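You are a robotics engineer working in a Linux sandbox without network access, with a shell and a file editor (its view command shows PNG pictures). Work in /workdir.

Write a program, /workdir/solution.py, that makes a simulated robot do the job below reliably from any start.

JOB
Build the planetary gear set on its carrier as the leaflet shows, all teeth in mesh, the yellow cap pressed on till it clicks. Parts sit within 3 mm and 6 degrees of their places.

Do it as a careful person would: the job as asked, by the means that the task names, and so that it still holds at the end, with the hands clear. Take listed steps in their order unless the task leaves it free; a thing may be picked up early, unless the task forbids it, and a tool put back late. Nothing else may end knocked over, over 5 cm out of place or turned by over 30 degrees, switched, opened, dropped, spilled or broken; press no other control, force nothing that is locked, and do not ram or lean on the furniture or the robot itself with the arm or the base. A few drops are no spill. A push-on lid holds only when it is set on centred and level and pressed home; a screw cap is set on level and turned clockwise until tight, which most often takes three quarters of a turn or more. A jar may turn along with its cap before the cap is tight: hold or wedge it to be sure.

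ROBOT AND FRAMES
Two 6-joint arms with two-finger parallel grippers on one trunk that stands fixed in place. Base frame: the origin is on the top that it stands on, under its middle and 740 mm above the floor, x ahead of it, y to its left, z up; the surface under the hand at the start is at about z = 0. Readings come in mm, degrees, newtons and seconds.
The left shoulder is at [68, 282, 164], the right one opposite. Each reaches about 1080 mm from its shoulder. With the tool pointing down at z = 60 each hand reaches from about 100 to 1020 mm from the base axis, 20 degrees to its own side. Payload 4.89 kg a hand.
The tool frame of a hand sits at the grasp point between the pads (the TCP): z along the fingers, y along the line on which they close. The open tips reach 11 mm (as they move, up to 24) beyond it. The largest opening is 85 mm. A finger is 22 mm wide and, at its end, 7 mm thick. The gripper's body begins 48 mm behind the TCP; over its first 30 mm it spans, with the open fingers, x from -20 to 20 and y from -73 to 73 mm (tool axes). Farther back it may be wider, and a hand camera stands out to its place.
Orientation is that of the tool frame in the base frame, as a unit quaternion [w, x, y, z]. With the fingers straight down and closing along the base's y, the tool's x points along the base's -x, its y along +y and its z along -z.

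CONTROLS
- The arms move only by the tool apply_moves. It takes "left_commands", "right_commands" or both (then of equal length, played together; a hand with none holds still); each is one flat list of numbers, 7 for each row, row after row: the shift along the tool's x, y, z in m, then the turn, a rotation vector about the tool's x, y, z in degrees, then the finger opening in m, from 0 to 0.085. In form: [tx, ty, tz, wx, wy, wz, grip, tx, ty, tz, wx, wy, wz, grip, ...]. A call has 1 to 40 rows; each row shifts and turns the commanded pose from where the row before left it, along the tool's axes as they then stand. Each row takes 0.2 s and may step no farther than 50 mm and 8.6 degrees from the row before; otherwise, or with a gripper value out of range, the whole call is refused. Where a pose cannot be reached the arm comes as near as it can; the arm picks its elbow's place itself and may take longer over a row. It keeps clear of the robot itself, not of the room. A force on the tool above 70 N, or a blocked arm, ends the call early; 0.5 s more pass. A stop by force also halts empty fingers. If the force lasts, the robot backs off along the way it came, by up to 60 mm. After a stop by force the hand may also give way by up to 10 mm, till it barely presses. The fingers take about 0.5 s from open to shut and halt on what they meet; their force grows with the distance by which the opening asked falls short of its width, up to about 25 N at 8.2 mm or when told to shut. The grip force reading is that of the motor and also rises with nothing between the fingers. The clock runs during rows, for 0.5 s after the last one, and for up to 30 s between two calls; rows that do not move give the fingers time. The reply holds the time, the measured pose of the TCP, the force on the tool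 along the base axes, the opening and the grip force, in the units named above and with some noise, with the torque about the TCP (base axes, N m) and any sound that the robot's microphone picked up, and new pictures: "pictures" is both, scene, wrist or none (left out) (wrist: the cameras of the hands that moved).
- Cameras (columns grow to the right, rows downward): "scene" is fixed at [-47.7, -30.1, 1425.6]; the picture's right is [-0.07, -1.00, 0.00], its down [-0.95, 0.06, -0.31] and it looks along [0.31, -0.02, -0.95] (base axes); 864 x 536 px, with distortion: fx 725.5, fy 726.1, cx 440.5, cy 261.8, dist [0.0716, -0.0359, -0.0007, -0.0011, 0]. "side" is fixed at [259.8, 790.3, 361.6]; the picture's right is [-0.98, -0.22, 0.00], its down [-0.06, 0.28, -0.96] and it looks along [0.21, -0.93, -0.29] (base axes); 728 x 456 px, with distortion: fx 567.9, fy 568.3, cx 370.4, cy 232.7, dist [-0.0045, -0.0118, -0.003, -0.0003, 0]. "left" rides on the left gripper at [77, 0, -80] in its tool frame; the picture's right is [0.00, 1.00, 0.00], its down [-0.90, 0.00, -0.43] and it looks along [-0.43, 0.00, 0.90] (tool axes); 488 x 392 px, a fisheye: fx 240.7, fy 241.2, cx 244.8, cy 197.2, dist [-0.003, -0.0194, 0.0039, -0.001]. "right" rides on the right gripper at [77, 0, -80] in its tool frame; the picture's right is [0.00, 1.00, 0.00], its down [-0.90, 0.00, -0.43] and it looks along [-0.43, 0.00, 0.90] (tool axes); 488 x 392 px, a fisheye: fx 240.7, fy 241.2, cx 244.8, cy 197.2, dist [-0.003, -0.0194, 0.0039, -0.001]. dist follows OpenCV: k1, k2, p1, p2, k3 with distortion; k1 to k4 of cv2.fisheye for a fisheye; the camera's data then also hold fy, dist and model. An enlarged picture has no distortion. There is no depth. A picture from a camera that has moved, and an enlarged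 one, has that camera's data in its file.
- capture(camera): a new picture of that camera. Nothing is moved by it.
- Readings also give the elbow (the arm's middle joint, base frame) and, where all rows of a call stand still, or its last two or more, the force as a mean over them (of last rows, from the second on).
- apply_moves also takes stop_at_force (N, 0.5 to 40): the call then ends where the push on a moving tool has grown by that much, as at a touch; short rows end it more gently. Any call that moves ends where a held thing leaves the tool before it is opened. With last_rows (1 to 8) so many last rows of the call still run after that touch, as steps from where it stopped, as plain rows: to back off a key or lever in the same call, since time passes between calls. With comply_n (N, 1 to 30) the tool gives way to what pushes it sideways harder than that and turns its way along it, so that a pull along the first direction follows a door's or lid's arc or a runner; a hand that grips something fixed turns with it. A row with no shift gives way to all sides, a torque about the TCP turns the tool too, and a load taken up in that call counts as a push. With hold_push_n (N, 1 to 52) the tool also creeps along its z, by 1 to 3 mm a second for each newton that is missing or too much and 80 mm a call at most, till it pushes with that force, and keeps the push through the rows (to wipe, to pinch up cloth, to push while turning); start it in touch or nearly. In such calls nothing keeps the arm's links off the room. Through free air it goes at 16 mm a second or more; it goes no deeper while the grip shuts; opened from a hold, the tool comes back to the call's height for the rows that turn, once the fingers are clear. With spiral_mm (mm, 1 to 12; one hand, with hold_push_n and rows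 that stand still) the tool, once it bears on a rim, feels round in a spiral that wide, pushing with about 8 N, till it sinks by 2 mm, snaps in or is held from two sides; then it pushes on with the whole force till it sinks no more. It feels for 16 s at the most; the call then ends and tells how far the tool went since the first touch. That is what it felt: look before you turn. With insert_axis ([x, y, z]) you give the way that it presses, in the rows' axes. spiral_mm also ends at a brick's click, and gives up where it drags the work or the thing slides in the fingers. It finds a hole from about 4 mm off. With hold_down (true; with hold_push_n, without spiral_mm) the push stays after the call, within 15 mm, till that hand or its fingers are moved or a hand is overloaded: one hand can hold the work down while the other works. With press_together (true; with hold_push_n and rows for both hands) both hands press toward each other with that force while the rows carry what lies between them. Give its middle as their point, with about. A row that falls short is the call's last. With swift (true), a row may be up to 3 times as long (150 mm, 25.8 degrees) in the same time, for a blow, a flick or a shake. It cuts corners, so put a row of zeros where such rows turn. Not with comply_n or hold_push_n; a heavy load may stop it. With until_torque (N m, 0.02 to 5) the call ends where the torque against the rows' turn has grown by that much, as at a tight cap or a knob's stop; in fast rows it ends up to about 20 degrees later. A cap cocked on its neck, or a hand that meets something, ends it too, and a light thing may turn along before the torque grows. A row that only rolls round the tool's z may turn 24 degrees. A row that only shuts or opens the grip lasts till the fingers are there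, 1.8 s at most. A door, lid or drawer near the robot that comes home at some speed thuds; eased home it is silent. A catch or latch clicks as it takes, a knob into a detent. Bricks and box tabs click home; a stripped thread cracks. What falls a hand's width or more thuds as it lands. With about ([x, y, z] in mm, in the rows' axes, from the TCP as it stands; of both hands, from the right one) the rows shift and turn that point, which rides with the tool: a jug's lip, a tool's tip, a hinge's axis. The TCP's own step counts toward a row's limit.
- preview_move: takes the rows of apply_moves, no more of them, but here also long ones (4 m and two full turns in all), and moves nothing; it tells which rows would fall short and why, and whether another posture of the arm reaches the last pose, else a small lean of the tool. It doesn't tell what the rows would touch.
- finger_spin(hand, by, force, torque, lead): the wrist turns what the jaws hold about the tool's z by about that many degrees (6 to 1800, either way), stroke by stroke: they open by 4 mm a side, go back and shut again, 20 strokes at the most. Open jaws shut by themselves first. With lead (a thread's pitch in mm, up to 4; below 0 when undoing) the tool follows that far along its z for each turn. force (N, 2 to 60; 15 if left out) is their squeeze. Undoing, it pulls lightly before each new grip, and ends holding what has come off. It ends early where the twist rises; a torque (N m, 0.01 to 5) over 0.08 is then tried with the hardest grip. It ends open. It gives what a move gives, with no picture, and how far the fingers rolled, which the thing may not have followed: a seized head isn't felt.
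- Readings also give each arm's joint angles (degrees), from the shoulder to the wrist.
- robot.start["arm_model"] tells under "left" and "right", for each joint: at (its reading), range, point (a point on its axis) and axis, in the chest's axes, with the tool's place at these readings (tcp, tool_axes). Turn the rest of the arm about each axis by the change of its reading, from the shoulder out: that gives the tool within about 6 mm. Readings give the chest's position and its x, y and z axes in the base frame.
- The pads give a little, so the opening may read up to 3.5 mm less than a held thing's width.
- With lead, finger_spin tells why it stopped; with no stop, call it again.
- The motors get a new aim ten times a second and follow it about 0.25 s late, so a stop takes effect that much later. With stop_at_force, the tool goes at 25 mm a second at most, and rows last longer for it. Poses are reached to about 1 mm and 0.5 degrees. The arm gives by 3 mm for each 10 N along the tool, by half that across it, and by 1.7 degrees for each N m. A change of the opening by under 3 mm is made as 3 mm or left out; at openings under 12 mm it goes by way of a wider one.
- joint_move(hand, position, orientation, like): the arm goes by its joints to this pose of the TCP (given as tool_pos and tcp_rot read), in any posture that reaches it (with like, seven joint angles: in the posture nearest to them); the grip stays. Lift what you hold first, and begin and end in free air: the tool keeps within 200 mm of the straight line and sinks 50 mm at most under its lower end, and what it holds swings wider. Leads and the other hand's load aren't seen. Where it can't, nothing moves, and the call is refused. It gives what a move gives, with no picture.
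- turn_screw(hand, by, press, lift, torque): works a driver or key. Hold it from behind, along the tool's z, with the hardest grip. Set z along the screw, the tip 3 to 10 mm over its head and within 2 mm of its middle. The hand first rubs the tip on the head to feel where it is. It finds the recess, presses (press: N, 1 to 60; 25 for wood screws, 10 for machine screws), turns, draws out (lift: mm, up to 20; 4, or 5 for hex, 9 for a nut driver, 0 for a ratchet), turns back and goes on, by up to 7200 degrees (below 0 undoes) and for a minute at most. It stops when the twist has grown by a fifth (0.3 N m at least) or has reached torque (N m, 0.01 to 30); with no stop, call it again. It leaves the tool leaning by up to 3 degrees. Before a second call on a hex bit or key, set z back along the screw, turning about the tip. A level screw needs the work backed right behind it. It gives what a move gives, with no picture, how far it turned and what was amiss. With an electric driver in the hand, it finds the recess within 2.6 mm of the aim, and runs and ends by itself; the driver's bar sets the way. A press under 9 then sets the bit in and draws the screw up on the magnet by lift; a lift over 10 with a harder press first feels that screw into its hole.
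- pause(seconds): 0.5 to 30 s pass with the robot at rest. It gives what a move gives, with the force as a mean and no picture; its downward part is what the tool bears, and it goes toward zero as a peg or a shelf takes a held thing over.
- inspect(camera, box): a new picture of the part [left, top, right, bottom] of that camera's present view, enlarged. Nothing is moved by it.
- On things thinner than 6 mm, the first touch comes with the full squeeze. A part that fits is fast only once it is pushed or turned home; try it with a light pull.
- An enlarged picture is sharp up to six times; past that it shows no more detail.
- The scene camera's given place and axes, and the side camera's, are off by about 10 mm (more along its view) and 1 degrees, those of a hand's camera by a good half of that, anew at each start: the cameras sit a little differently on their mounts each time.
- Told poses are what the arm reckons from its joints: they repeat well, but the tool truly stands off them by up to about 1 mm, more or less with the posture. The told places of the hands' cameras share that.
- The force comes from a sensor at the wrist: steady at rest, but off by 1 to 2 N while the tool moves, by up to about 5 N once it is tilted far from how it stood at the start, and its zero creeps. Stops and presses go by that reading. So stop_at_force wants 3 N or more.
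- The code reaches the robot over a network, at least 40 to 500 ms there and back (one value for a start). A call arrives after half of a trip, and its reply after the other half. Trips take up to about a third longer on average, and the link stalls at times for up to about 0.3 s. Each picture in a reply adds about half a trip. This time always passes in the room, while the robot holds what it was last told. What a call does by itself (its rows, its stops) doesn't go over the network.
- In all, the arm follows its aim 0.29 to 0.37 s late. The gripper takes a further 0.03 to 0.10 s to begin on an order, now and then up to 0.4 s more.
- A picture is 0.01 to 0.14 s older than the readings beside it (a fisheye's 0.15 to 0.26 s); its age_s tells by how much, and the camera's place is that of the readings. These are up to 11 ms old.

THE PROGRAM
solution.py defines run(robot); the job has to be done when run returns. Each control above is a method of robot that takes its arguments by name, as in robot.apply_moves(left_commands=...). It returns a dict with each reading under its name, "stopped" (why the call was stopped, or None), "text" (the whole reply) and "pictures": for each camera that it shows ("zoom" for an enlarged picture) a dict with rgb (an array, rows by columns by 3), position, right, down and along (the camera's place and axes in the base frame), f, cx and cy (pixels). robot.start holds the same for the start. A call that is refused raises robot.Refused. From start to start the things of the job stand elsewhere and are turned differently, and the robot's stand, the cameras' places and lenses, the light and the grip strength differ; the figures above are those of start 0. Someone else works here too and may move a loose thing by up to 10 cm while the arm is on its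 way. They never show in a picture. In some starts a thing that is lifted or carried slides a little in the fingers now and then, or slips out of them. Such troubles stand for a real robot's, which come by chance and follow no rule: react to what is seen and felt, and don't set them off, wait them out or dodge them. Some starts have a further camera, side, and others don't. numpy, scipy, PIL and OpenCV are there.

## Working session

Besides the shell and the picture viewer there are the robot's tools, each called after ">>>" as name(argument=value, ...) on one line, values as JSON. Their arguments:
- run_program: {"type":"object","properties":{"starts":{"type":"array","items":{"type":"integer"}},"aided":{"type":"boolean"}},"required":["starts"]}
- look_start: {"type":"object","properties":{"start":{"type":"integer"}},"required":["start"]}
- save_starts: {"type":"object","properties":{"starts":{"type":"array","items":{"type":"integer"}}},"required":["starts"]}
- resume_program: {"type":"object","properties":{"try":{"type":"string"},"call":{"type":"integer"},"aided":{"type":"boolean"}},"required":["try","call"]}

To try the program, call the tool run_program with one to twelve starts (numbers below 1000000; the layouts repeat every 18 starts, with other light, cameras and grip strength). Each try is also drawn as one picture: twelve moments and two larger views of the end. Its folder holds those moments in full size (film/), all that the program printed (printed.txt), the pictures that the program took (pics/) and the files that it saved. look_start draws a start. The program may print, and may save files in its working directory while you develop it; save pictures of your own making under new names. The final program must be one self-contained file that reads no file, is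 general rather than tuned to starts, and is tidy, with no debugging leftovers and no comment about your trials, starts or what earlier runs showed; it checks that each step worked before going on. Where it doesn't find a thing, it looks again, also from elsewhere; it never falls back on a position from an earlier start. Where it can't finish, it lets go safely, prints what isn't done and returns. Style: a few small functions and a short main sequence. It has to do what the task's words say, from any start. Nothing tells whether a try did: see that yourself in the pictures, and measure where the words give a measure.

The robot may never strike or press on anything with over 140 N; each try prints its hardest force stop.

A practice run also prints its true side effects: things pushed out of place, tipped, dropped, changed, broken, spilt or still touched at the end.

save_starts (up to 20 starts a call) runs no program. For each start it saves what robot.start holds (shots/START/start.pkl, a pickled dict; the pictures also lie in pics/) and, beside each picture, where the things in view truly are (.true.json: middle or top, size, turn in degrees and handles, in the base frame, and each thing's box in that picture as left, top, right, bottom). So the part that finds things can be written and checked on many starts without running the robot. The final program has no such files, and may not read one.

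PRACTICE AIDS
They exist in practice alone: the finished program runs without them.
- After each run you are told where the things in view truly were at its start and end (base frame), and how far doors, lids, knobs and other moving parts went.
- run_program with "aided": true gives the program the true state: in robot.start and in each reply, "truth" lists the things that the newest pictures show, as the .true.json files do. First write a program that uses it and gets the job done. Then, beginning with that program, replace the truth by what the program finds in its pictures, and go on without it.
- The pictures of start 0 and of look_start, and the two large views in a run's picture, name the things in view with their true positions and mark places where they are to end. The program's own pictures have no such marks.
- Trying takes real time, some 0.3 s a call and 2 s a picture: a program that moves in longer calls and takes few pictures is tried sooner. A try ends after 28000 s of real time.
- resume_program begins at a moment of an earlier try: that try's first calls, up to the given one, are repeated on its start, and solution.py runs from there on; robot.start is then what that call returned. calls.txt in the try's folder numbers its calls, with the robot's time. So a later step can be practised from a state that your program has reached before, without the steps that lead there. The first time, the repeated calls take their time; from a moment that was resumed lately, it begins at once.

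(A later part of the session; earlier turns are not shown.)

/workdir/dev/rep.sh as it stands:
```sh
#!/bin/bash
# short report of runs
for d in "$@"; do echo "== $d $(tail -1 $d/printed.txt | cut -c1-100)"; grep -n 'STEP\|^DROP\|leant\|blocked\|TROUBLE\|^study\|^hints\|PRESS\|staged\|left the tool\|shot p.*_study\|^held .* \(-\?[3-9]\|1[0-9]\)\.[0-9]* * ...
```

```bash
cd /workdir; N=70 dev/rep.sh runs/020_*
```

```text
== runs/020_start15 A hand could not be taken clear.
  s5 220:DROP bush
  s5 222:T a hand was held up on its way [317.44 110.53 88.68]
  s5 226:T the bush is not in its place [317.42 110.62 100.93]
  s5 257:hints [[283, 162, 11], [388, 42, 38], [389, -43, 38], [342, 3, 54], [259, 181, 11], [435, 7, 38]]
  s5 260:study bush [283.19 161.54 11. ] 0.93 [281.33 160.76 11.28] tilt 0.7 yaw -0.0
        p054_study [bush, [489, 371, 9], 99]
  s6 306:T the fingers did not get hold of the bush [357.3 257.82 24.1 ]
  s6 337:hints [[431, 321, 11], [342, -4, 62], [392, 50, 38], [259, 185, 11], [435, 7, 38], [431, 353, 11]]
  s6 340:study bush [430.85 321.08 11. ] 0.95 [427.75 315.78 11.47] tilt 0.2 yaw -0.0
        p081_study [bush, [489, 371, 9], 99]
  s7 378:T the bush is not where it was [492.64 371.18 12.25]
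  s7 416:T the bush is not where it was [492.81 370.27 12.2 ]
  s7 447:hints [[381, -43, 62], [392, 50, 38], [259, 185, 11], [435, 7, 38], [431, 353, 11], [427, 245, 11]]
  s7 451:study bush [380.78 -43.14 61.98] 0.00 
        p127_study [bush, [489, 371, 9], 99]
  s7 456:study bush [392.36 50.21 37.98] 0.00 
        p129_study [bush, [489, 371, 9], 99]
  s7 461:study bush [259.25 185.47 11. ] 0.00 
        p131_study [bush, [489, 371, 9], 99]
  s7 466:study bush [435.17 7.47 37.98] 0.00 
        p133_study [bush, [489, 371, 9], 99]
  s7 471:study bush [430.85 352.99 11. ] 0.00 
        p135_study [bush, [489, 371, 9], 99]
  s7 476:study bush [426.85 245.3 11. ] 0.00 
        p137_study [bush, [489, 371, 9], 99]
  s7 488:hints [[357, 8, 81], [392, 26, 81], [488, 371, 12], [-58, 500, 12], [ 781, -384, 12], [ 376, -305, 12]]
  s7 492:study bush [357.34 7.61 81.25] 0.36 [352.75 9.46 70.04] tilt 27.3 yaw -165.5
        p139_study [bush, [489, 371, 9], 99]
  s7 502:T the bush is not where it was [328.7 -2.06 80.98]
  s7 533:hints [[381, -43, 62], [259, 185, 11], [392, 50, 38], [435, 7, 38], [427, 301, 11], [427, 193, 11]]
  s7 537:study bush [380.78 -43.14 61.98] 0.00 
        p161_study [bush, [489, 371, 9], 99]
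  s7 542:study bush [259.25 185.47 11. ] 0.00 
        p163_study [bush, [489, 371, 9], 99]
  s7 547:study bush [392.36 50.21 37.98] 0.00 
        p165_study [bush, [489, 371, 9], 99]
  s7 552:study bush [435.17 7.47 37.98] 0.00 
        p167_study [bush, [489, 371, 9], 99]
  s7 557:study bush [426.85 301.14 11. ] 0.00 
        p169_study [bush, [489, 371, 9], 99]
  s7 562:study bush [426.85 193.45 11. ] 0.00 
        p171_study [bush, [489, 371, 9], 99]
  s7 574:hints [[357, 8, 81], [392, 26, 81], [488, 371, 12], [ 782, -384, 12], [-57, 500, 12], [363, 294, 12]]
  s7 578:study bush [356.75 8.12 81.25] 0.35 [343.57 0.59 54.32] tilt 43.2 yaw 45.2
        p173_study [bush, [489, 371, 9], 99]
  s7 583:study bush [392.17 26.47 81.25] 0.30 [382.63 40.45 65.49] tilt 143.9 yaw 58.1
        p175_study [bush, [489, 371, 9], 99]
  s7 588:study bush [487.89 370.98 12. ] 0.78 [476.28 370.66 10.59] tilt 98.0 yaw 0.0
        p177_study [bush, [489, 371, 9], 99]
  s8 643:T the fingers did not get hold of the ring gear [ 258.14 -413.61 8.31]
  s8 692: r t1544 [ 305.8 -364.9 111.9] open 0.0 16.6 SLIP row 6
  s8 693:T a hand was held up on its way [ 260.36 -408.45 81.61]
  s8 697:T the ring gear is not in its place [ 260.32 -408.45 90.11]
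  s8 729:hints [[385, 31, 46], [342, -8, 46], [471, 369, 11], [427, -12, 38], [381, -47, 46], [ 203, -437, 11]]
  s8 732:study ring gear [384.6 30.76 45.98] 0.00 
        p225_study 
  s8 738:study ring gear [341.86 -8.17 45.98] 0.00 
        p227_study 
  s8 743:study ring gear [470.75 368.95 11. ] 0.00 
        p229_study 
  s8 749:study ring gear [427.42 -11.98 37.98] 0.00 
        p231_study 
  s8 754:study ring gear [380.78 -47.03 45.98] 0.00 
        p233_study 
  s8 759:study ring gear [ 203.38 -436.75 11. ] 0.00 
        p235_study 
  s8 772:hints [[ 259, -413, 9], [319, 317, 8], [402, 315, 8], [ 385, -354, 8]]
  s8 775:study ring gear [ 258.76 -412.87 8.5 ] 0.74 [ 259.22 -412.15 -0.07] tilt 0.5 yaw 1.5
        p237_study 
  s8 793:DROP ring gear
== runs/020_start4 The gear set is built.
  s 66:hints [[ 379, -387, 12], [526, 304, 12], [ 388, -305, 12], [ 457, -354, 12], [ 80, 196, 12], [ 435, -164, 12]]
  s 70:study sun gear [ 379.32 -387.27 12. ] 0.10 [ 360.08 -387.91 11.09] tilt 58.0 yaw -29.8
        p009_study [sun gear, [552, 296, 18], 109]
  s 76:study sun gear [525.52 304.49 12. ] 0.39 [517.05 293.86 29.16] tilt 109.0 yaw 16.8
        p011_study [sun gear, [552, 296, 18], 109]
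  s8 401:T a hand was held up on its way [ 398.75 -330. 8.5 ]
  s8 432:hints [[ 407, -401, 11], [ 439, -389, 11], [338, 1, 46], [380, -46, 46], [ 451, -309, 11], [ 355, -381, 11]]
  s8 436:study ring gear [ 406.9 -400.85 11. ] 0.06 [ 389.29 -343.01 36.57] tilt 34.8 yaw -80.4
        p075_study [sun gear, [552, 296, 18], 109]
  s8 441:study ring gear [ 438.83 -388.89 11. ] 0.18 [ 400.37 -333.16 7.44] tilt 6.4 yaw -100.2
        p077_study [sun gear, [552, 296, 18], 109]
  s8 447:study ring gear [337.69 1.11 45.88] 0.00 
        p079_study [sun gear, [552, 296, 18], 109]
  s8 453:study ring gear [380.3 -45.71 45.88] 0.00 
        p081_study [sun gear, [552, 296, 18], 109]
  s8 459:study ring gear [ 450.8 -309.12 11. ] 0.71 [ 400.56 -330.53 5.24] tilt 5.6 yaw 157.7
        p083_study [sun gear, [552, 296, 18], 109]
  s8 473:DROP ring gear
  s8 475:T a hand was held up on its way [ 398.61 -175.25 83.2 ]
  s8 479:T the ring gear is not in its place [ 398.28 -175.04 91.69]
  s8 511:hints [[ 355, -229, 11], [ 459, -205, 11], [ 459, -170, 11], [ 343, -166, 11], [ 375, -253, 11], [ 335, -213, 11]]
  s8 515:study ring gear [ 355.02 -229.34 11. ] 0.60 [ 398.59 -198.19 9.56] tilt 5.6 yaw 100.0
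        p105_study [ring gear, [399, -198, 17], 7, sun gear, [552, 296, 18], 109]
  s8 528: r t758 [ 356.8 -149.8 49.2] open 0.0 18.5 SLIP row 3
  s8 529:T the ring gear slipped out of the fingers [ 400.03 -198.01 28.81]
  s8 533:T the ring gear is not in its place [ 398.97 -198.06 37.25]
  s8 565:hints [[ 355, -229, 11], [ 459, -201, 11], [ 459, -170, 11], [ 343, -162, 11], [ 335, -209, 11], [ 383, -253, 11]]
  s8 569:study ring gear [ 355.02 -229.34 11. ] 0.59 [ 401.39 -194.99 8.17] tilt 6.8 yaw 100.2
        p127_study [ring gear, [401, -196, 17], 7, sun gear, [552, 296, 18], 109]
  s8 583: r t848 [347.2 -19.8 107.1] open 0.0 17.7 SLIP row 18
  s8 584:T a hand was held up on its way [392.07 -65. 82.96]
  s8 588:T the ring gear is not in its place [391.68 -65.06 91.45]
  s8 620:hints [[ 419, -118, 11], [381, 48, 46], [327, -90, 11], [443, -42, 11], [ 395, -126, 11], [ 343, -126, 11]]
  s8 624:study ring gear [ 418.87 -117.66 11. ] 0.56 [386.92 -69.88 20.92] tilt 18.9 yaw -98.9
        p149_study [ring gear, [387, -73, 30], 19, sun gear, [552, 296, 18], 109]
  s8 639:held 0.46 moved [0.17 0.6 3. ] turned [-1.42 -1.18 -0.12]
  s10 709:DROP planet gear
  s10 711:T a hand was held up on its way [353.02 -15.47 88.04]
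  s10 715:T the planet gear is not in its place [353. -15.42 99.04]
  s10 746:hints [[435, 16, 38], [388, 48, 38], [ 303, -102, 11], [408, 5, 38], [365, -61, 38], [443, -26, 38]]
  s10 750:study planet gear [434.97 16.31 37.88] 0.00 
        p181_study [sun gear, [552, 296, 18], 109]
  s10 756:study planet gear [388.42 47.59 37.88] 0.00 
        p183_study [sun gear, [552, 296, 18], 109]
  s10 761:study planet gear [ 303.15 -101.71 11. ] 0.82 [ 302.26 -104.53 -0.56] tilt 0.6 yaw -54.5
        p185_study [sun gear, [552, 296, 18], 109]
  s13 879:PLAN sun gear [517.05 293.86 29.16] tilt 109.0 yaw 16.8 | left [570.81 302.24 31.1 ] tilt 23.2 yaw 6.7 staged
  s13 903:T the sun gear is not where it was [530. 97.06 18.18]
  s13 933:hints [[511, 90, 11], [357, 59, 38], [531, 122, 11], [439, -11, 38], [365, -61, 38], [535, 74, 11]]
  s13 937:study sun gear [510.66 89.74 11. ] 0.43 [507.58 122.35 30.08] tilt 109.2 yaw -65.7
        p224_study [sun gear, [528, 94, 18], 109]
  s13 956:held 0.56 moved [-8.4 -0.37 6.95] turned [ 1.16 -33.14 1.38]
  s13 966:held 0.39 moved [-2.97 0.8 6.14] turned [ 2.46 -3.34 2.31]
  s13 1005:T the fingers did not get hold of the sun gear [380.75 2.62 67.89]
  s13 1036:PLAN sun gear [507.58 122.35 30.08] tilt 109.2 yaw -65.7 | left [538.94 64.97 29.43] tilt 56.5 yaw -51.8 staged
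  s13 1041:T the sun gear is not where it was [526.95 95. 18.38]
  s13 1071:hints [[357, 59, 38], [439, -11, 38], [365, -61, 38], [396, -11, 38], [365, 17, 86], [404, -38, 38]]
  s13 1075:study sun gear [357.35 59.37 37.88] 0.20 [371.26 46.1 87.57] tilt 145.0 yaw -55.9
        p276_study [sun gear, [379, 4, 67], 24]
  s13 1080:study sun gear [438.76 -10.93 37.88] 0.14 [401.54 32.03 48.68] tilt 40.9 yaw -57.6
        p278_study [sun gear, [379, 4, 67], 24]
  s13 1085:study sun gear [364.69 -61.21 37.88] 0.16 [403.17 -33.36 59.92] tilt 95.3 yaw 174.9
        p280_study [sun gear, [379, 4, 67], 24]
  s13 1090:study sun gear [395.98 -10.77 37.88] 0.69 [390.69 -3.02 33.96] tilt 23.9 yaw 134.6
        p282_study [sun gear, [379, 4, 67], 24]
  s14 1137:DROP carrier plate
  s14 1139:T the carrier plate slipped out of the fingers [384.07 0.45 115.11]
  s15 1160:DROP bearing
  s15 1162:T a hand was held up on its way [384.11 0.34 115.24]
  s17 1202:PRESS 25 -0.3 True
```

```bash
cd /workdir; S=70 N=90 dev/rep.sh runs/020_start15; tail -30 runs/020_start15/log.txt | cut -c1-260
```

```text
== runs/020_start15 A hand could not be taken clear.
  s8 793:DROP ring gear
  s8 795:T a hand was held up on its way [ 261.93 -407.57 81.96]
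  s8 799:T the ring gear is not in its place [ 261.9 -407.56 90.46]
  s8 831:hints [[ 239, -453, 11], [ 263, -461, 11], [ 203, -413, 11], [ 327, -385, 11], [ 295, -349, 11], [ 327, -413, 11]]
  s8 835:study ring gear [ 239.3 -452.71 11. ] 0.69 [ 264.35 -407.46 -0.27] tilt 0.4 yaw 0.6
        p259_study 
  s8 855: r t1861 [ 309.7 -356.9 112.2] open 0.0 15.3 SLIP row 6
  s8 856:T a hand was held up on its way [ 267.78 -403.9 82.03]
  s8 860:T the ring gear is not in its place [ 267.76 -403.89 90.53]
  s8 892:hints [[ 235, -449, 11], [ 259, -461, 11], [ 207, -417, 11], [ 299, -349, 11], [ 327, -385, 11], [ 331, -413, 11]]
  s8 896:study ring gear [ 235.31 -448.72 11. ] 0.71 [ 265.73 -406.56 -0.14] tilt 0.1 yaw 0.8
        p281_study 
  s8 913: r t1957 [ 298.2 -340. 115.2] open 0.0 17.3 SLIP row 7
  s8 914:T a hand was held up on its way [ 270.85 -396.85 83.61]
  s8 918:T the ring gear is not in its place [ 270.87 -396.84 92.11]
  s8 950:hints [[ 247, -441, 11], [ 271, -449, 11], [ 227, -425, 11], [ 299, -333, 11], [ 335, -373, 11], [ 319, -349, 11]]
  s8 954:study ring gear [ 247.28 -440.74 11. ] 0.69 [ 273.24 -393.84 0.26] tilt 0.5 yaw 0.8
        p303_study 
  s8 974: r t2053 [ 304.2 -330.7 113. ] open 0.0 16.1 SLIP row 6
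  s8 975:T a hand was held up on its way [ 276.43 -387.03 82.01]
  s8 979:T the ring gear is not in its place [ 276.41 -387.1 90.51]
  s8 1011:hints [[ 243, -429, 11], [ 275, -441, 11], [ 331, -353, 11], [ 223, -405, 11], [ 343, -393, 11], [ 307, -329, 11]]
  s8 1015:study ring gear [ 243.29 -428.77 11. ] 0.72 [ 277.23 -386.37 -0.35] tilt 0.1 yaw 0.9
        p325_study 
  s9 1070:DROP planet gear
  s9 1072:T the planet gear slipped out of the fingers [424.57 -0.16 88.99]
  s16 1316:DROP cap
  s16 1318:T a hand was held up on its way [380.6 98.95 117.04]
  s16 1322:T the cap is not in its place [380.55 98.97 125.54]
  s16 1353:hints [[455, 126, 11], [400, -8, 54], [365, -12, 38], [369, 62, 38], [377, 11, 62], [412, 58, 38]]
  s16 1356:study cap [454.79 125.64 11. ] 0.57 [456.7 128.42 0.78] tilt 12.6 yaw 154.0
        p391_study 
  s16 1372:held 0.40 moved [ 0.04 -0.14 8.78] turned [-0.37 0.03 0. ]
  s16 1376:held 0.45 moved [-8.13 -0.09 5.59] turned [ -0.24 -42.09 -0.46]
  s16 1389:T the cap is not in its place [384.87 0.28 88.95]
  s16 1424:T the cap is not where it was [455.16 129.44 9.07]
  s16 1459:T the cap is not where it was [455.16 129.44 9.07]
  s16 1490:hints [[385, -20, 38], [439, -39, 54], [369, 62, 38], [408, -4, 38], [412, 58, 38], [377, 11, 62]]
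  s16 1494:study cap [384.64 -19.8 37.98] 0.00 
        p455_study 
  s16 1500:study cap [439.11 -39.19 53.98] 0.68 [438.76 -36.54 51.28] tilt 149.0 yaw -94.5
        p457_study 
  s16 1511:PLAN cap [438.76 -36.54 51.28] tilt 149.0 yaw -94.5 | left [440.54 -36.45 70.87] tilt 8.4 yaw -97.3 staged
  s16 1515:T the cap is not where it was [437.54 -40.75 44. ]
  s16 1546:hints [[400, -4, 54], [365, -12, 38], [369, 62, 38], [377, 11, 62], [412, 58, 38], [451, -18, 11]]
  s16 1550:study cap [400.19 -4.23 53.98] 0.13 [413.11 -28.58 55.66] tilt 83.0 yaw -6.4
        p478_study 
  s16 1556:study cap [365.19 -12.04 37.98] 0.00 
        p480_study 
  s16 1561:study cap [369.01 61.85 37.98] 0.00 
        p482_study 
  s16 1566:study cap [376.84 11.3 61.98] 0.00 
        p484_study 
  s16 1571:study cap [411.79 58. 37.98] 0.00 
        p486_study 
  s16 1577:study cap [450.8 -17.95 11. ] 0.95 [438.46 -35.89 63.48] tilt 179.9 yaw 116.7
        p488_study 
  s16 1580:PLAN cap [438.46 -35.89 63.48] tilt 179.9 yaw 116.7 | right [446.09 -50.07 75.33] tilt 32.0 yaw 118.4 staged
  s16 1601:T a hand was held up on its way [ 436.25 -174.71 10.1 ]
   preview right hand would fall short: row 1 (row 1: the arm would meet the other arm; short by 26.0 mm and 2.0 degrees; no clear posture reaches the last pose from here; it does with the tool turned by [10.0, 11.0, 0.0] degrees about the base axes)
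   l t3163 [482.3 -53.  131.2] miss [-0.5   0.06  0.1  -0.31  0.14 -0.26] F [ 0.6  0.9 -1.2] M [-0.14, 0.07, 0.03] open 85.0 0.0  
   l t3166 [535.8  -7.1 131.6] miss [ 0.92 -0.56  0.64 -0.16  0.07 -0.13] F [ 0.4  1.  -1.4] M [-0.14, 0.03, -0.02] open 85.0 0.1  
study cap [450.8  -17.95  11.  ] 0.95 [438.46 -35.89  63.48] tilt 179.9 yaw 116.7
   shot p488_study 
   shot p489_study 
PLAN cap [438.46 -35.89  63.48] tilt 179.9 yaw 116.7 | right [446.09 -50.07  75.33] tilt 32.0 yaw 118.4 staged
   l t3202 [458.4 420.  340. ] miss [-1.5  -0.1   0.   -0.23 -0.46  0.11] F [ 0.4 -0.4 -1.3] M [0.06, 0.05, -0.02] open 85.0 0.1  
   r t3210 [438.5 -37.  173.2] miss [ 0.64 -0.04 -0.09 -0.12 -0.03  0.09] F [0.7 1.  0.9] M [-0.23, 0.04, 0.08] open 85.0 0.1  
seen 0.93 [437.35 -35.49  63.46] tilt 179.7 yaw 158.7
   shot p490_cap 
   r t3223 [498.9 -59.2 116.2] miss [-0.29 -0.17 -0.62  0.18 -0.17 -0.12] F [0.7 0.4 1.4] M [-0.12, -0.08, 0.07] open 85.0 0.1  
seen 0.93 [437.88 -36.17  64.25] tilt 178.3 yaw -81.0
   shot p491_cap 
   r t3230 [472.3 -49.5  88.9] miss [ 0.72 -0.5  -0.06 -0.09  0.04 -0.22] F [1.6 0.2 0.7] M [-0.07, 0.06, 0.08] open 28.5 0.1  
   r t3233 [454.2 -42.9  73.4] miss [-0.6  -0.32 -0.27 -0.09  0.04 -0.22] F [1.2 1.2 1.4] M [-0.19, -0.05, 0.16] open 28.5 0.0  
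   r t3235 [454.2 -42.9  73.6] miss [-0.6  -0.32 -0.07 -0.09  0.04 -0.22] F [1.5 0.9 1.8] M [-0.14, 0.0, 0.13] open 19.9 21.0  
   r t3236 [454.  -42.9  93.1] miss [-0.2   0.   -0.5  -0.06 -0.04  0.17] F [0.8 1.  1. ] M [-0.17, -0.04, 0.12] open 19.9 0.6  
   r t3243 [ 420.6 -184.3   52.5] miss [-0.03 -0.35  0.02 -0.2   0.14 -0.  ] F [1.9 0.3 1.1] M [-0.1, 0.29, 0.16] open 19.9 20.8  
held 0.78 moved [-0.27 -0.3   0.02] turned [ 0.18 -1.19  1.85]
   shot p492_held 
   r t3246 [ 421.1 -184.1   35.9] miss [ 0.48  0.02 12.35  0.1  -0.25  0.03] F [1.5 0.2 1.3] M [-0.08, 0.27, 0.17] open 19.9 20.9 stopped in row 8 (right hand): the force on the tool changed by as much as was asked; the commanded pose now lies on the row's lin
   r t3248 [ 421.  -184.2   36. ] miss [-0.1 -0.1  0.1  0.   0.  -0. ] F [1.5 0.1 1.3] M [-0.08, 0.27, 0.16] open 28.1 0.1  
   r t3250 [ 413.8 -188.    45.3] miss [ 1.36  1.23 -1.72 -0.   -0.    0.  ] F [2.  0.5 1.3] M [-0.11, 0.32, 0.14] open 28.1 0.0  
   r t3251 [ 414.  -188.    45.3] miss [ 30.43  18.34 -38.79  -0.    -0.     0.  ] F [1.8 0.4 1.4] M [-0.11, 0.31, 0.13] open 28.1 0.0  ["right hand out of reach, approached as far as the arm can: row 1 (row 1: the arm would meet the robot's body; short by 25.
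PLAN cap [ 428.89 -178.96   10.1 ] tilt 90.0 yaw 10.0 | right [ 452.46 -165.34   27.92] tilt 42.0 yaw 30.0 
   r t3253 [ 413.7 -188.    48.8] miss [-114.1   -66.15  -75.73   42.49  -72.63   -0.53] F [1.  0.4 1.1] M [-0.1, 0.19, 0.1] open 85.0 0.1  ["right hand out of reach, approached as far as the arm can: row 1 (row 1: the arm would meet the robot's body; short by
TROUBLE a hand was held up on its way [ 436.25 -174.71   10.1 ]
   r t3254 [ 413.7 -188.    48.8] miss [ -46.2   231.9  -291.2    11.61  -41.     28.32] F [1.  0.2 1. ] M [-0.09, 0.19, 0.11] open 85.0 0.0  ["right hand out of reach, approached as far as the arm can: row 1 (row 1: the arm would meet the robot's body; short 
   r t3255 [ 413.7 -188.    48.8] miss [ -46.2   231.9  -291.2    11.61  -41.     28.32] F [1.  0.3 1.1] M [-0.1, 0.2, 0.1] open 85.0 0.1  ["right hand out of reach, approached as far as the arm can: row 1 (row 1: the arm would meet the robot's body; short by 
```

View /workdir/runs/020_start15/film.png

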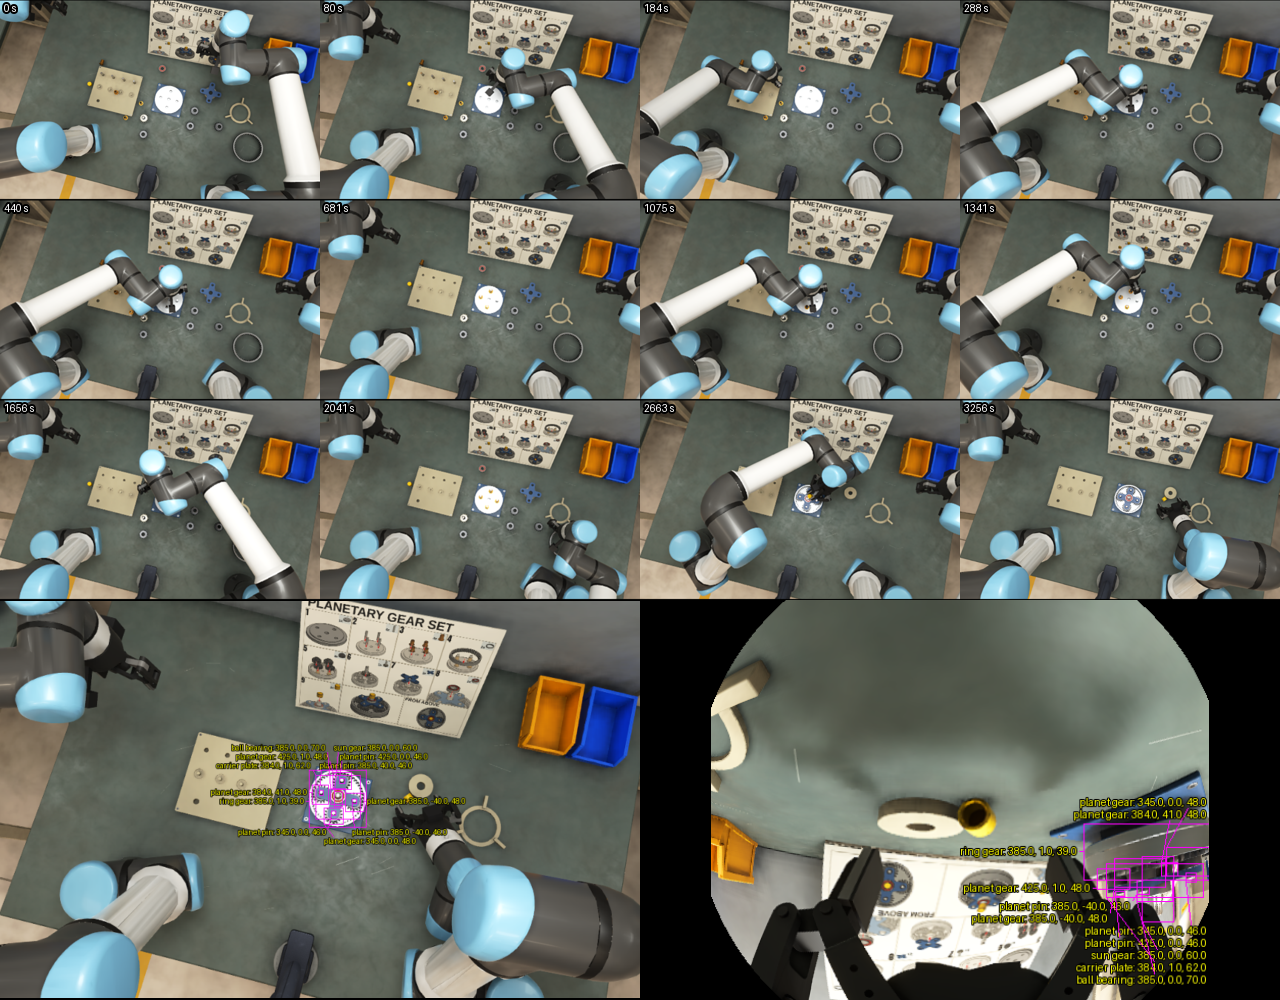

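```bash
cd /workdir; L=runs/020_start15/log.txt; sed -n '630,644p;682,693p;846,856p;1018,1040p' $L | cut -c1-230 | sed 's/  */ /g'
```

```text
 shot p185_ring_gear 
 preview right hand would fall short: row 2 (row 2: the arm would meet the robot's body; short by 44.0 mm and 0.0 degrees; no clear posture reaches the last pose from here; it does with the tool turned by [-14.0, 5.0, 0.0] degre
 preview right hand would fall short: row 2 (row 2: the arm would meet the robot's body; short by 13.0 mm and 0.0 degrees; no clear posture reaches the last pose from here; it does with the tool turned by [-13.0, 8.0, 0.0] degre
 preview right hand would fall short: row 2 (row 2: the arm would meet the robot's body; short by 3.0 mm and 0.0 degrees; no clear posture reaches the last pose from here; it does with the tool turned by [-10.0, 11.0, 0.0] degre
 r t1457 [ 314.2 -386.1 90. ] miss [-0.52 -0.52 -0.17 -0.12 -0.19 0.28] F [ 1. -0.2 1.2] M [0.04, 0.15, -0.02] open 85.0 0.0 
seen 0.76 [ 258.14 -413.61 -0.19] tilt 0.1 yaw -3.5
 shot p186_ring_gear 
 preview right hand would fall short: row 2 (row 2: the arm would meet the robot's body; short by 41.0 mm and 0.0 degrees; no clear posture reaches the last pose from here; it does with the tool turned by [-14.0, 5.0, 0.0] degre
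 preview right hand would fall short: row 2 (row 2: the arm would meet the robot's body; short by 13.0 mm and 0.0 degrees; no clear posture reaches the last pose from here; it does with the tool turned by [-13.0, 8.0, 0.0] degre
 r t1462 [ 305.1 -372. 89.8] miss [-0.22 -0.13 -0.51 -0.27 0.25 -0.17] F [ 0.5 -0.5 1.6] M [0.08, 0.07, -0.02] open 18.7 0.1 
 r t1464 [ 304.9 -371.8 53. ] miss [-0.42 0.07 0.19 0.14 0.31 -0.06] F [ 0.6 -0.6 1.4] M [0.09, 0.1, 0.0] open 18.7 0.1 
 r t1466 [ 305.3 -371.9 27.9] miss [-0.02 -0.03 2.59 -0.09 -0.21 -0.17] F [ 0.9 -0.5 1.4] M [0.07, 0.14, -0.01] open 18.7 0.1 
 r t1468 [ 304.6 -371.7 92.4] miss [-0.72 0.17 2.09 -0.14 -0.31 -0.17] F [ 0.2 -0.4 1. ] M [0.07, 0.03, -0.03] open 18.7 0.0 
TROUBLE the fingers did not get hold of the ring gear [ 258.14 -413.61 8.31]
 r t1473 [ 459.8 -419.8 342.7] miss [-0.1 0.1 2.7 -0.23 0. -0.11] F [-0.5 -0.8 1.4] M [0.12, -0.06, -0.02] open 18.7 0.1 
 preview right hand would fall short: row 2 (row 2: the arm would meet the robot's body; short by 9.0 mm and 0.0 degrees; no clear posture reaches the last pose from here; it does with the tool turned by [-12.0, 8.0, 0.0] degree
 r t1532 [ 306.2 -371.3 94.8] miss [ 0.58 0.56 -0.34 -0.05 -0.1 -0.14] F [-0.1 -0.5 0.9] M [0.09, -0.02, -0.02] open 85.0 0.0 
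seen 0.76 [ 258.22 -413.51 -0.17] tilt 0.3 yaw -3.4
 shot p206_ring_gear 
 preview right hand would fall short: row 2 (row 2: the arm would meet the robot's body; short by 38.0 mm and 0.0 degrees; no clear posture reaches the last pose from here; it does with the tool turned by [-14.0, 5.0, 0.0] degre
 preview right hand would fall short: row 2 (row 2: the arm would meet the robot's body; short by 7.0 mm and 0.0 degrees; no clear posture reaches the last pose from here; it does with the tool turned by [-13.0, 8.0, 0.0] degree
 r t1536 [ 305.3 -371.7 53. ] miss [-0.06 0.01 0.17 -0.1 0.05 0.13] F [-0.1 0.2 1.1] M [-0.02, -0.03, -0.01] open 18.3 0.0 
 r t1538 [ 305.5 -371.6 29.9] miss [ 0.14 0.11 -0.43 -0.1 0.05 0.13] F [0.4 0.1 1. ] M [0.0, 0.07, -0.01] open 18.3 0.0 
 r t1540 [ 305.4 -371.5 29.9] miss [ 0.04 0.21 -0.43 0. -0. 0.13] F [0.3 0.8 1.5] M [0.05, 0.11, -0.01] open 10.9 21.1 
 r t1541 [ 305.4 -371.3 49.5] miss [ 0. 0.2 -0.4 0.16 -0.2 -0. ] F [ 0.1 0.6 -2.8] M [0.08, -0.09, -0.05] open 11.7 20.5 
 r t1544 [ 305.8 -364.9 111.9] miss [ -33.1 -397.17 0.03 0.21 -0.19 -89.41] F [0.2 0.4 1.3] M [-0.03, 0.03, -0.02] open 0.0 16.6 stopped in row 6 (right hand): the held thing left the tool; the commanded pose is now t
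TROUBLE a hand was held up on its way [ 260.36 -408.45 81.61]
 r t1849 [ 307.9 -361.9 94.9] miss [-0.51 0.57 -0.31 -0.04 -0.11 -0.02] F [ 0.3 -0.1 2.7] M [0.04, 0.04, -0.02] open 85.0 0.1 
seen 0.77 [ 264.3 -407.67 -0.12] tilt 0.2 yaw 0.9
 shot p262_ring_gear 
 preview right hand would fall short: row 2 (row 2: the arm would meet the robot's body; short by 22.0 mm and 0.0 degrees; no clear posture reaches the last pose from here; it does with the tool turned by [-15.0, 4.0, 0.0] degre
 preview right hand would fall short: row 2 (row 2: the arm would meet the robot's body; short by 4.0 mm and 0.0 degrees; no clear posture reaches the last pose from here; it does with the tool turned by [-13.0, 7.0, 0.0] degree
 r t1853 [ 307.8 -362.8 53.1] miss [-0.34 -0.38 0.22 0. -0. -0.21] F [0.3 0.4 2.1] M [-0.07, 0.04, -0.01] open 18.3 0.0 
 r t1855 [ 308.5 -362.7 30. ] miss [ 0.36 -0.28 -0.38 0. -0. -0.21] F [ 0. -0.6 1.9] M [0.1, 0.0, -0.01] open 18.3 0.1 
 r t1857 [ 308.5 -362.7 30.1] miss [ 0.36 -0.28 -0.28 0. -0. 0.3 ] F [ 0.2 -0.1 2.2] M [0.13, 0.01, -0.05] open 10.9 20.7 
 r t1859 [ 308.9 -362.7 50. ] miss [ 0.4 0. -0.1 0.17 -0.19 0. ] F [ 0.1 -0.1 -2.3] M [0.2, -0.11, -0.02] open 11.7 20.6 
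 r t1861 [ 309.7 -356.9 112.2] miss [ -29.61 -389.69 0.27 0.05 -0.12 -84.59] F [ 0.8 -0.6 1.7] M [0.1, 0.1, -0.02] open 0.0 15.3 stopped in row 6 (right hand): the held thing left the tool; the commanded pose is now t
TROUBLE a hand was held up on its way [ 267.78 -403.9 82.03]
 preview right hand would fall short: row 2 (row 2: the arm would meet the robot's body; short by 16.0 mm and 0.0 degrees; no clear posture reaches the last pose from here; it does with the tool turned by [-15.0, 0.0, 0.0] degre
PLAN ring gear [ 277.23 -386.37 -0.35] tilt 0.1 yaw 0.9 | right [ 292.63 -325.29 25.16] tilt 0.1 yaw -14.1 
 r t2132 [ 338.6 -400.4 175.5] miss [ 0.44 0.37 0.22 -0.06 -0.24 -0.04] F [0.2 0.3 1.7] M [-0.04, 0.03, -0.01] open 85.0 0.1 
seen 0.79 [ 277.22 -386.33 -0.16] tilt 0.5 yaw 1.3
 shot p327_ring_gear 
 preview right hand would fall short: row 2 (row 2: the arm would meet the robot's body; short by 16.0 mm and 0.0 degrees; no clear posture reaches the last pose from here; it does with the tool turned by [-15.0, 0.0, 0.0] degre
 r t2137 [ 292. -325. 90.3] miss [-0.19 0.14 -0.04 0.23 -0.03 -0.51] F [0.8 0.1 1.9] M [-0.01, 0.11, -0.02] open 85.0 0.0 
seen 0.76 [ 277.21 -386.44 0.04] tilt 0.2 yaw 1.1
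 shot p328_ring_gear 
 preview right hand would fall short: row 2 (row 2: the arm would meet the robot's body; short by 16.0 mm and 0.0 degrees; no clear posture reaches the last pose from here; it does with the tool turned by [-15.0, 0.0, 0.0] degre
 r t2140 [ 292.6 -325.1 52.6] miss [ 0.31 0.17 -0.44 -0.26 -0.2 0.3 ] F [0.5 0. 1.8] M [0.01, 0.06, -0.01] open 18.7 0.1 
 r t2142 [ 292.4 -325.2 26.2] miss [0.11 0.07 0.66 0.24 0.09 0.3 ] F [0.1 0.3 1. ] M [-0.04, 0.02, 0.0] open 18.7 0.1 
 r t2144 [ 292.4 -325.1 26.2] miss [0.11 0.17 0.66 0.24 0.09 0.18] F [0. 0.7 1.2] M [0.01, 0.02, -0.03] open 10.9 21.3 
 r t2146 [ 292.7 -324.5 46.9] miss [ 0.3 0.6 0.7 0.34 -0.04 0.11] F [ 0.7 -0.4 -2.5] M [0.28, 0.03, -0.02] open 10.9 21.1 
 r t2155 [340.6 43.6 90. ] miss [ 0.62 -0.19 2.04 0.28 0.14 -0.35] F [ 0.1 0.5 -2. ] M [0.11, 0.17, -0.01] open 10.9 20.3 
 r t2157 [340.6 43.5 90.3] miss [ 0.62 -0.29 2.34 0.18 0.09 -0.35] F [ 0.2 0.4 -1.9] M [0.12, 0.17, -0.01] open 10.9 21.0 
held 0.44 moved [0.51 0.1 2.38] turned [-1.88 0.05 -0.19]
 shot p329_held 
 r t2160 [340.4 44.6 63.9] miss [ 0.29 -0.05 0.64 0.23 -0.04 0.35] F [ 0.6 -0.9 -2.4] M [0.31, 0.25, 0.0] open 10.9 21.0 
 r t2162 [340.5 44.7 59.3] miss [ 0.39 0.05 1.04 0.23 -0.04 0.35] F [ 0.2 0. -2.8] M [0.18, 0.19, -0.01] open 10.9 20.6 
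 height -1.1 [ 0.71 -0.37]
 r t2164 [340.5 44.7 59.3] miss [ 0.39 0.05 1.04 0.23 -0.04 0.35] F [0.1 0.4 0.8] M [-0.04, 0.02, -0.02] open 18.3 0.0 
 r t2165 [340.1 44.4 74.1] miss [ 0.28 -0.57 0.85 0.23 -0.04 0.35] F [0.8 0. 1.7] M [0.02, 0.11, -0.03] open 18.3 0.0 
```

```bash
cd /workdir; L=runs/020_start4/log.txt; sed -n '394,402p;462,474p;520,529p;574,584p;628,650p' $L | cut -c1-330 | sed 's/  */ /g' | cut -c1-250
```

```text
 preview right hand would fall short: row 1, 2 (row 1: the arm would meet the other arm; short by 225.0 mm and 46.0 degrees; another posture of the arm reaches the last pose)
 preview right hand would fall short: row 1, 2 (row 1: the arm would meet the other arm; short by 232.0 mm and 12.0 degrees; no clear posture reaches the last pose from here; it does with the tool turned by [29.0, -8.0, 0.0] degrees about the base ax
 preview right hand would fall short: row 1, 2 (row 1: the arm would meet the other arm; short by 219.0 mm and 23.0 degrees; no clear posture reaches the last pose from here; it does with the tool turned by [29.0, 8.0, 0.0] degrees about the base axe
 preview right hand would fall short: row 1, 2 (row 1: the arm would meet the other arm; short by 136.0 mm and 34.0 degrees; another posture of the arm reaches the last pose)
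 preview right hand would fall short: row 1, 2 (row 1: the arm would meet the other arm; short by 184.0 mm and 29.0 degrees; no clear posture reaches the last pose from here; it does with the tool turned by [30.0, 0.0, 0.0] degrees about the base axe
PLAN ring gear [ 398.75 -330. 0. ] tilt 0.0 yaw 30.0 | right [ 335.75 -330. 25.5 ] tilt 0.0 yaw 90.0 
 l t533 [458.4 418.1 346.4] miss [-1.5 -1.8 6.4 0.46 -0.11 -0.34] F [-0.4 -0.5 0.1] M [0.05, -0.08, 0.02] open 18.4 0.1 
TROUBLE a hand was held up on its way [ 398.75 -330. 8.5 ]
 l t535 [484.5 439.8 340.1] miss [ 0.2 -0.2 0.2 0. -0.11 0.46] F [-0.3 -0.2 0.2] M [0.02, -0.08, 0.04] open 85.2 0.0 
PLAN ring gear [ 400.56 -330.53 5.24] tilt 5.6 yaw 157.7 | right [ 407.24 -266.2 26.14] tilt 5.6 yaw -7.3 
 r t654 [ 452.9 -324.8 184.1] miss [ 0.26 0.25 -0.17 -0.04 0.09 0.05] F [0.1 0. 0.6] M [0.01, 0.03, 0.02] open 85.2 0.1 
seen 0.77 [ 400.02 -330.55 5.31] tilt 5.1 yaw 157.6
 shot p085_ring_gear [('sun gear', [552.0, 296.0, 18.0], 109)]
 r t657 [ 404. -261.3 90.9] miss [-0.1 0.1 -0.2 -0.08 -0.07 -0.26] F [ 0.2 -0.2 0.3] M [0.03, 0.05, 0.02] open 85.2 0.0 
seen 0.74 [ 400.18 -330.44 5.75] tilt 4.8 yaw 157.5
 shot p086_ring_gear [('sun gear', [552.0, 296.0, 18.0], 109)]
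 r t659 [ 406.1 -265.2 54.6] miss [-0.08 -0.83 0.11 -0.23 0.17 0.27] F [-0.2 -0.2 0.8] M [0.04, 0.01, 0.03] open 18.8 0.0 
 r t662 [ 408. -265.7 27.3] miss [ 0.61 0.62 0.21 0.36 0.11 -0.29] F [-0.2 0.4 0.9] M [-0.03, 0.01, 0.01] open 18.8 0.1 
 r t663 [ 408. -265.7 27.5] miss [ 0.61 0.62 0.41 0.24 0.12 -0.18] F [-0.1 -0.2 1.2] M [0.03, 0.06, 0.02] open 10.8 24.8 
 r t665 [ 408.1 -265.4 47.4] miss [ 0.1 0.3 -0.1 0.01 0.11 -0.12] F [ 0.1 0.1 -3.7] M [0.18, 0.03, -0.02] open 10.8 25.4 
DROP ring gear
 r t671 [ 375.7 -115.7 106.6] miss [ 35.58 -160.57 19.67 -0.9 -2.5 -24.37] F [ 0.5 -0.8 0.2] M [0.14, 0.1, 0.0] open 0.0 18.3 test drop 
seen 0.74 [ 399.75 -198.27 8.1 ] tilt 7.7 yaw 100.2
 shot p107_ring_gear [('ring gear', [399.0, -198.0, 17.0], 7), ('sun gear', [552.0, 296.0, 18.0], 109)]
 r t750 [ 347.5 -150.8 92.8] miss [ 0.14 -0.01 0.08 0.19 -0.03 0.06] F [-0.2 0.1 0.5] M [-0.01, 0.01, 0.02] open 84.8 0.1 
seen 0.72 [ 399.77 -198.02 8.35] tilt 7.1 yaw 100.1
 shot p108_ring_gear [('ring gear', [399.0, -198.0, 17.0], 7), ('sun gear', [552.0, 296.0, 18.0], 109)]
 r t752 [ 353.6 -150.3 56.4] miss [ 0.61 -0. -0.04 0.06 -0.04 0.15] F [-0.1 -0.2 0.4] M [0.01, 0.01, 0.0] open 18.0 0.1 
 r t754 [ 356.8 -150. 29. ] miss [ 0.44 0.03 -0.15 0.06 -0.04 0.15] F [-0.1 0.1 0.6] M [-0.01, 0.04, 0.01] open 18.0 0.0 
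 r t756 [ 356.7 -150.1 29.2] miss [ 0.34 -0.07 0.05 0.06 -0.04 0.15] F [-0.6 -0.6 1.9] M [-0.02, 0.08, -0.01] open 10.8 24.8 
 r t758 [ 356.8 -149.8 49.2] miss [ 0.1 0.3 0. -0.22 -0.08 0.09] F [-0.2 0.1 0.2] M [-0.01, -0.01, -0.02] open 0.0 18.5 stopped in row 3 (right hand): the held thing left the tool; the commanded pose is now the measured one 
TROUBLE the ring gear slipped out of the fingers [ 400.03 -198.01 28.81]
seen 0.78 [ 401.92 -195.78 8.11] tilt 7.6 yaw 100.5
 shot p129_ring_gear [('ring gear', [401.0, -196.0, 17.0], 7), ('sun gear', [552.0, 296.0, 18.0], 109)]
 r t837 [ 349. -148.4 92.5] miss [-0.39 0.27 -0.35 0.02 0.11 0.11] F [ 0. -0.5 0.7] M [0.08, 0.06, 0.02] open 85.2 0.0 
seen 0.75 [ 401.95 -195.59 8.24] tilt 7.2 yaw 100.4
 shot p130_ring_gear [('ring gear', [401.0, -196.0, 17.0], 7), ('sun gear', [552.0, 296.0, 18.0], 109)]
 r t839 [ 354.5 -148. 56. ] miss [-0.34 -0.15 0.02 -0.13 0.03 0.1 ] F [-0.3 -0.1 0.2] M [0.02, 0.0, 0.0] open 18.4 0.0 
 r t841 [ 358.9 -147.8 29.1] miss [ 0.63 -0.1 0.4 -0.13 0.03 0.1 ] F [-0.2 0. 0.7] M [0.01, 0.04, 0.0] open 18.4 0.1 
 r t843 [ 358.8 -147.9 29.2] miss [ 0.53 -0.2 0.5 0.13 0.01 -0.03] F [-0.7 0.5 1. ] M [-0.05, -0.03, -0.03] open 10.8 25.4 
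 r t844 [ 358.8 -148.1 49.8] miss [ 0. -0.2 0.6 0.2 0.19 -0.35] F [ 0.3 -0.5 -3.5] M [0.28, 0.22, 0.02] open 10.8 24.7 
 r t848 [347.2 -19.8 107.1] miss [ 7.22 -64.69 20.07 0.46 -2.62 -0.94] F [-0.1 0. 0.1] M [0.03, 0.01, 0.01] open 0.0 17.7 stopped in row 18 (right hand): the held thing left the tool; the commanded pose is now the measured one 
TROUBLE a hand was held up on its way [392.07 -65. 82.96]
 r t929 [384. -68. 208.] miss [ 0.63 -0.14 0.6 0.02 -0.06 0.19] F [0.4 0.1 0. ] M [0.03, 0.06, 0.02] open 85.2 0.1 
seen 0.76 [386.89 -69.33 20.87] tilt 18.9 yaw -98.7
 shot p151_ring_gear [('ring gear', [387.0, -73.0, 30.0], 19), ('sun gear', [552.0, 296.0, 18.0], 109)]
 r t932 [ 325.7 -104.8 104.9] miss [-0.11 0.5 -0.44 0.14 0.03 0.05] F [ 0.5 0.3 -0.2] M [0.04, 0.09, 0.01] open 85.2 0.1 
seen 0.75 [386.88 -69.33 21.33] tilt 18.3 yaw -98.7
 shot p152_ring_gear [('ring gear', [387.0, -73.0, 30.0], 19), ('sun gear', [552.0, 296.0, 18.0], 109)]
 r t934 [324.9 -92.1 70.5] miss [-0.47 0.53 -0.34 -0.12 0.01 -0.1 ] F [ 0.4 -0.1 0.2] M [0.07, 0.06, 0.01] open 19.2 0.0 
 r t937 [325.4 -83.5 45.1] miss [ 0.61 0.53 0.37 -0.12 0.01 -0.1 ] F [ 0.1 0. -0.2] M [0.06, 0.03, 0.0] open 19.2 0.1 
 r t939 [325.5 -83.5 45.1] miss [ 0.71 0.53 0.37 -0.12 0.01 -0.1 ] F [0.6 0.2 0.1] M [0.07, -0.01, -0.01] open 10.8 25.3 
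 r t940 [325.4 -83.3 65.5] miss [-0.1 0.2 0.4 0.16 0.32 0.13] F [ 0.3 0.1 -4.3] M [0.03, 0.28, 0.0] open 10.8 24.9 
 r t945 [340. 45.4 87.2] miss [-0.07 0.44 0.3 0.28 -0.24 0.35] F [ 0.1 -0.4 -2.9] M [0.27, 0.21, 0.03] open 10.8 24.4 
held 0.46 moved [0.17 0.6 3. ] turned [-1.42 -1.18 -0.12]
 shot p153_held [('sun gear', [552.0, 296.0, 18.0], 109)]
 r t948 [340.1 45. 63.8] miss [-0.54 -0.36 0.47 -0.01 0.29 -0.05] F [ 0.3 -0.1 -3.1] M [0.21, 0.23, 0.04] open 10.8 24.1 
 r t949 [340.3 45.3 59.2] miss [-0.34 -0.06 0.87 0.02 -0.08 -0.04] F [ 1. -0.2 -1.8] M [0.23, 0.07, 0.04] open 10.8 24.9 
 height -1.1 [ 0.34 -0.1 ]
 r t951 [340.5 45.4 58.1] miss [-0.14 0.04 -0.23 0.02 -0.08 -0.04] F [ 0. -0.4 0.5] M [0.08, 0.02, 0.03] open 18.4 0.0 
 r t952 [340.7 46.4 72.9] miss [ 0.08 0.53 -0.42 0.02 -0.08 -0.04] F [ 0.4 -0.2 0. ] M [0.06, 0.1, 0.03] open 18.4 0.1 
 r t954 [340.7 47.8 123.2] miss [ 0.17 0.25 -0.09 0.02 -0.08 -0.04] F [ 0.2 -0.6 -0.1] M [0.11, 0.06, 0.02] open 18.4 0.0 
 r t956 [391.1 4.7 169.5] miss [ 0.25 0.16 -0.2 0.03 0.25 -0.08] F [ 0.2 -0.1 0.3] M [0.04, 0.05, 0.03] open 85.2 0.1 
 r t960 [382.2 7.5 169.6] miss [ 0.26 -0.04 -0.1 -0.29 0.19 -0.11] F [ 0.5 -0.7 0.9] M [0.13, 0.1, 0.03] open 85.2 0.1 
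SEAT ring gear 0.79 [-0.55 -0.05 -0.31] tilt 0.2 yaw 0.0
 shot p154_seat [('sun gear', [552.0, 296.0, 18.0], 109)]
```

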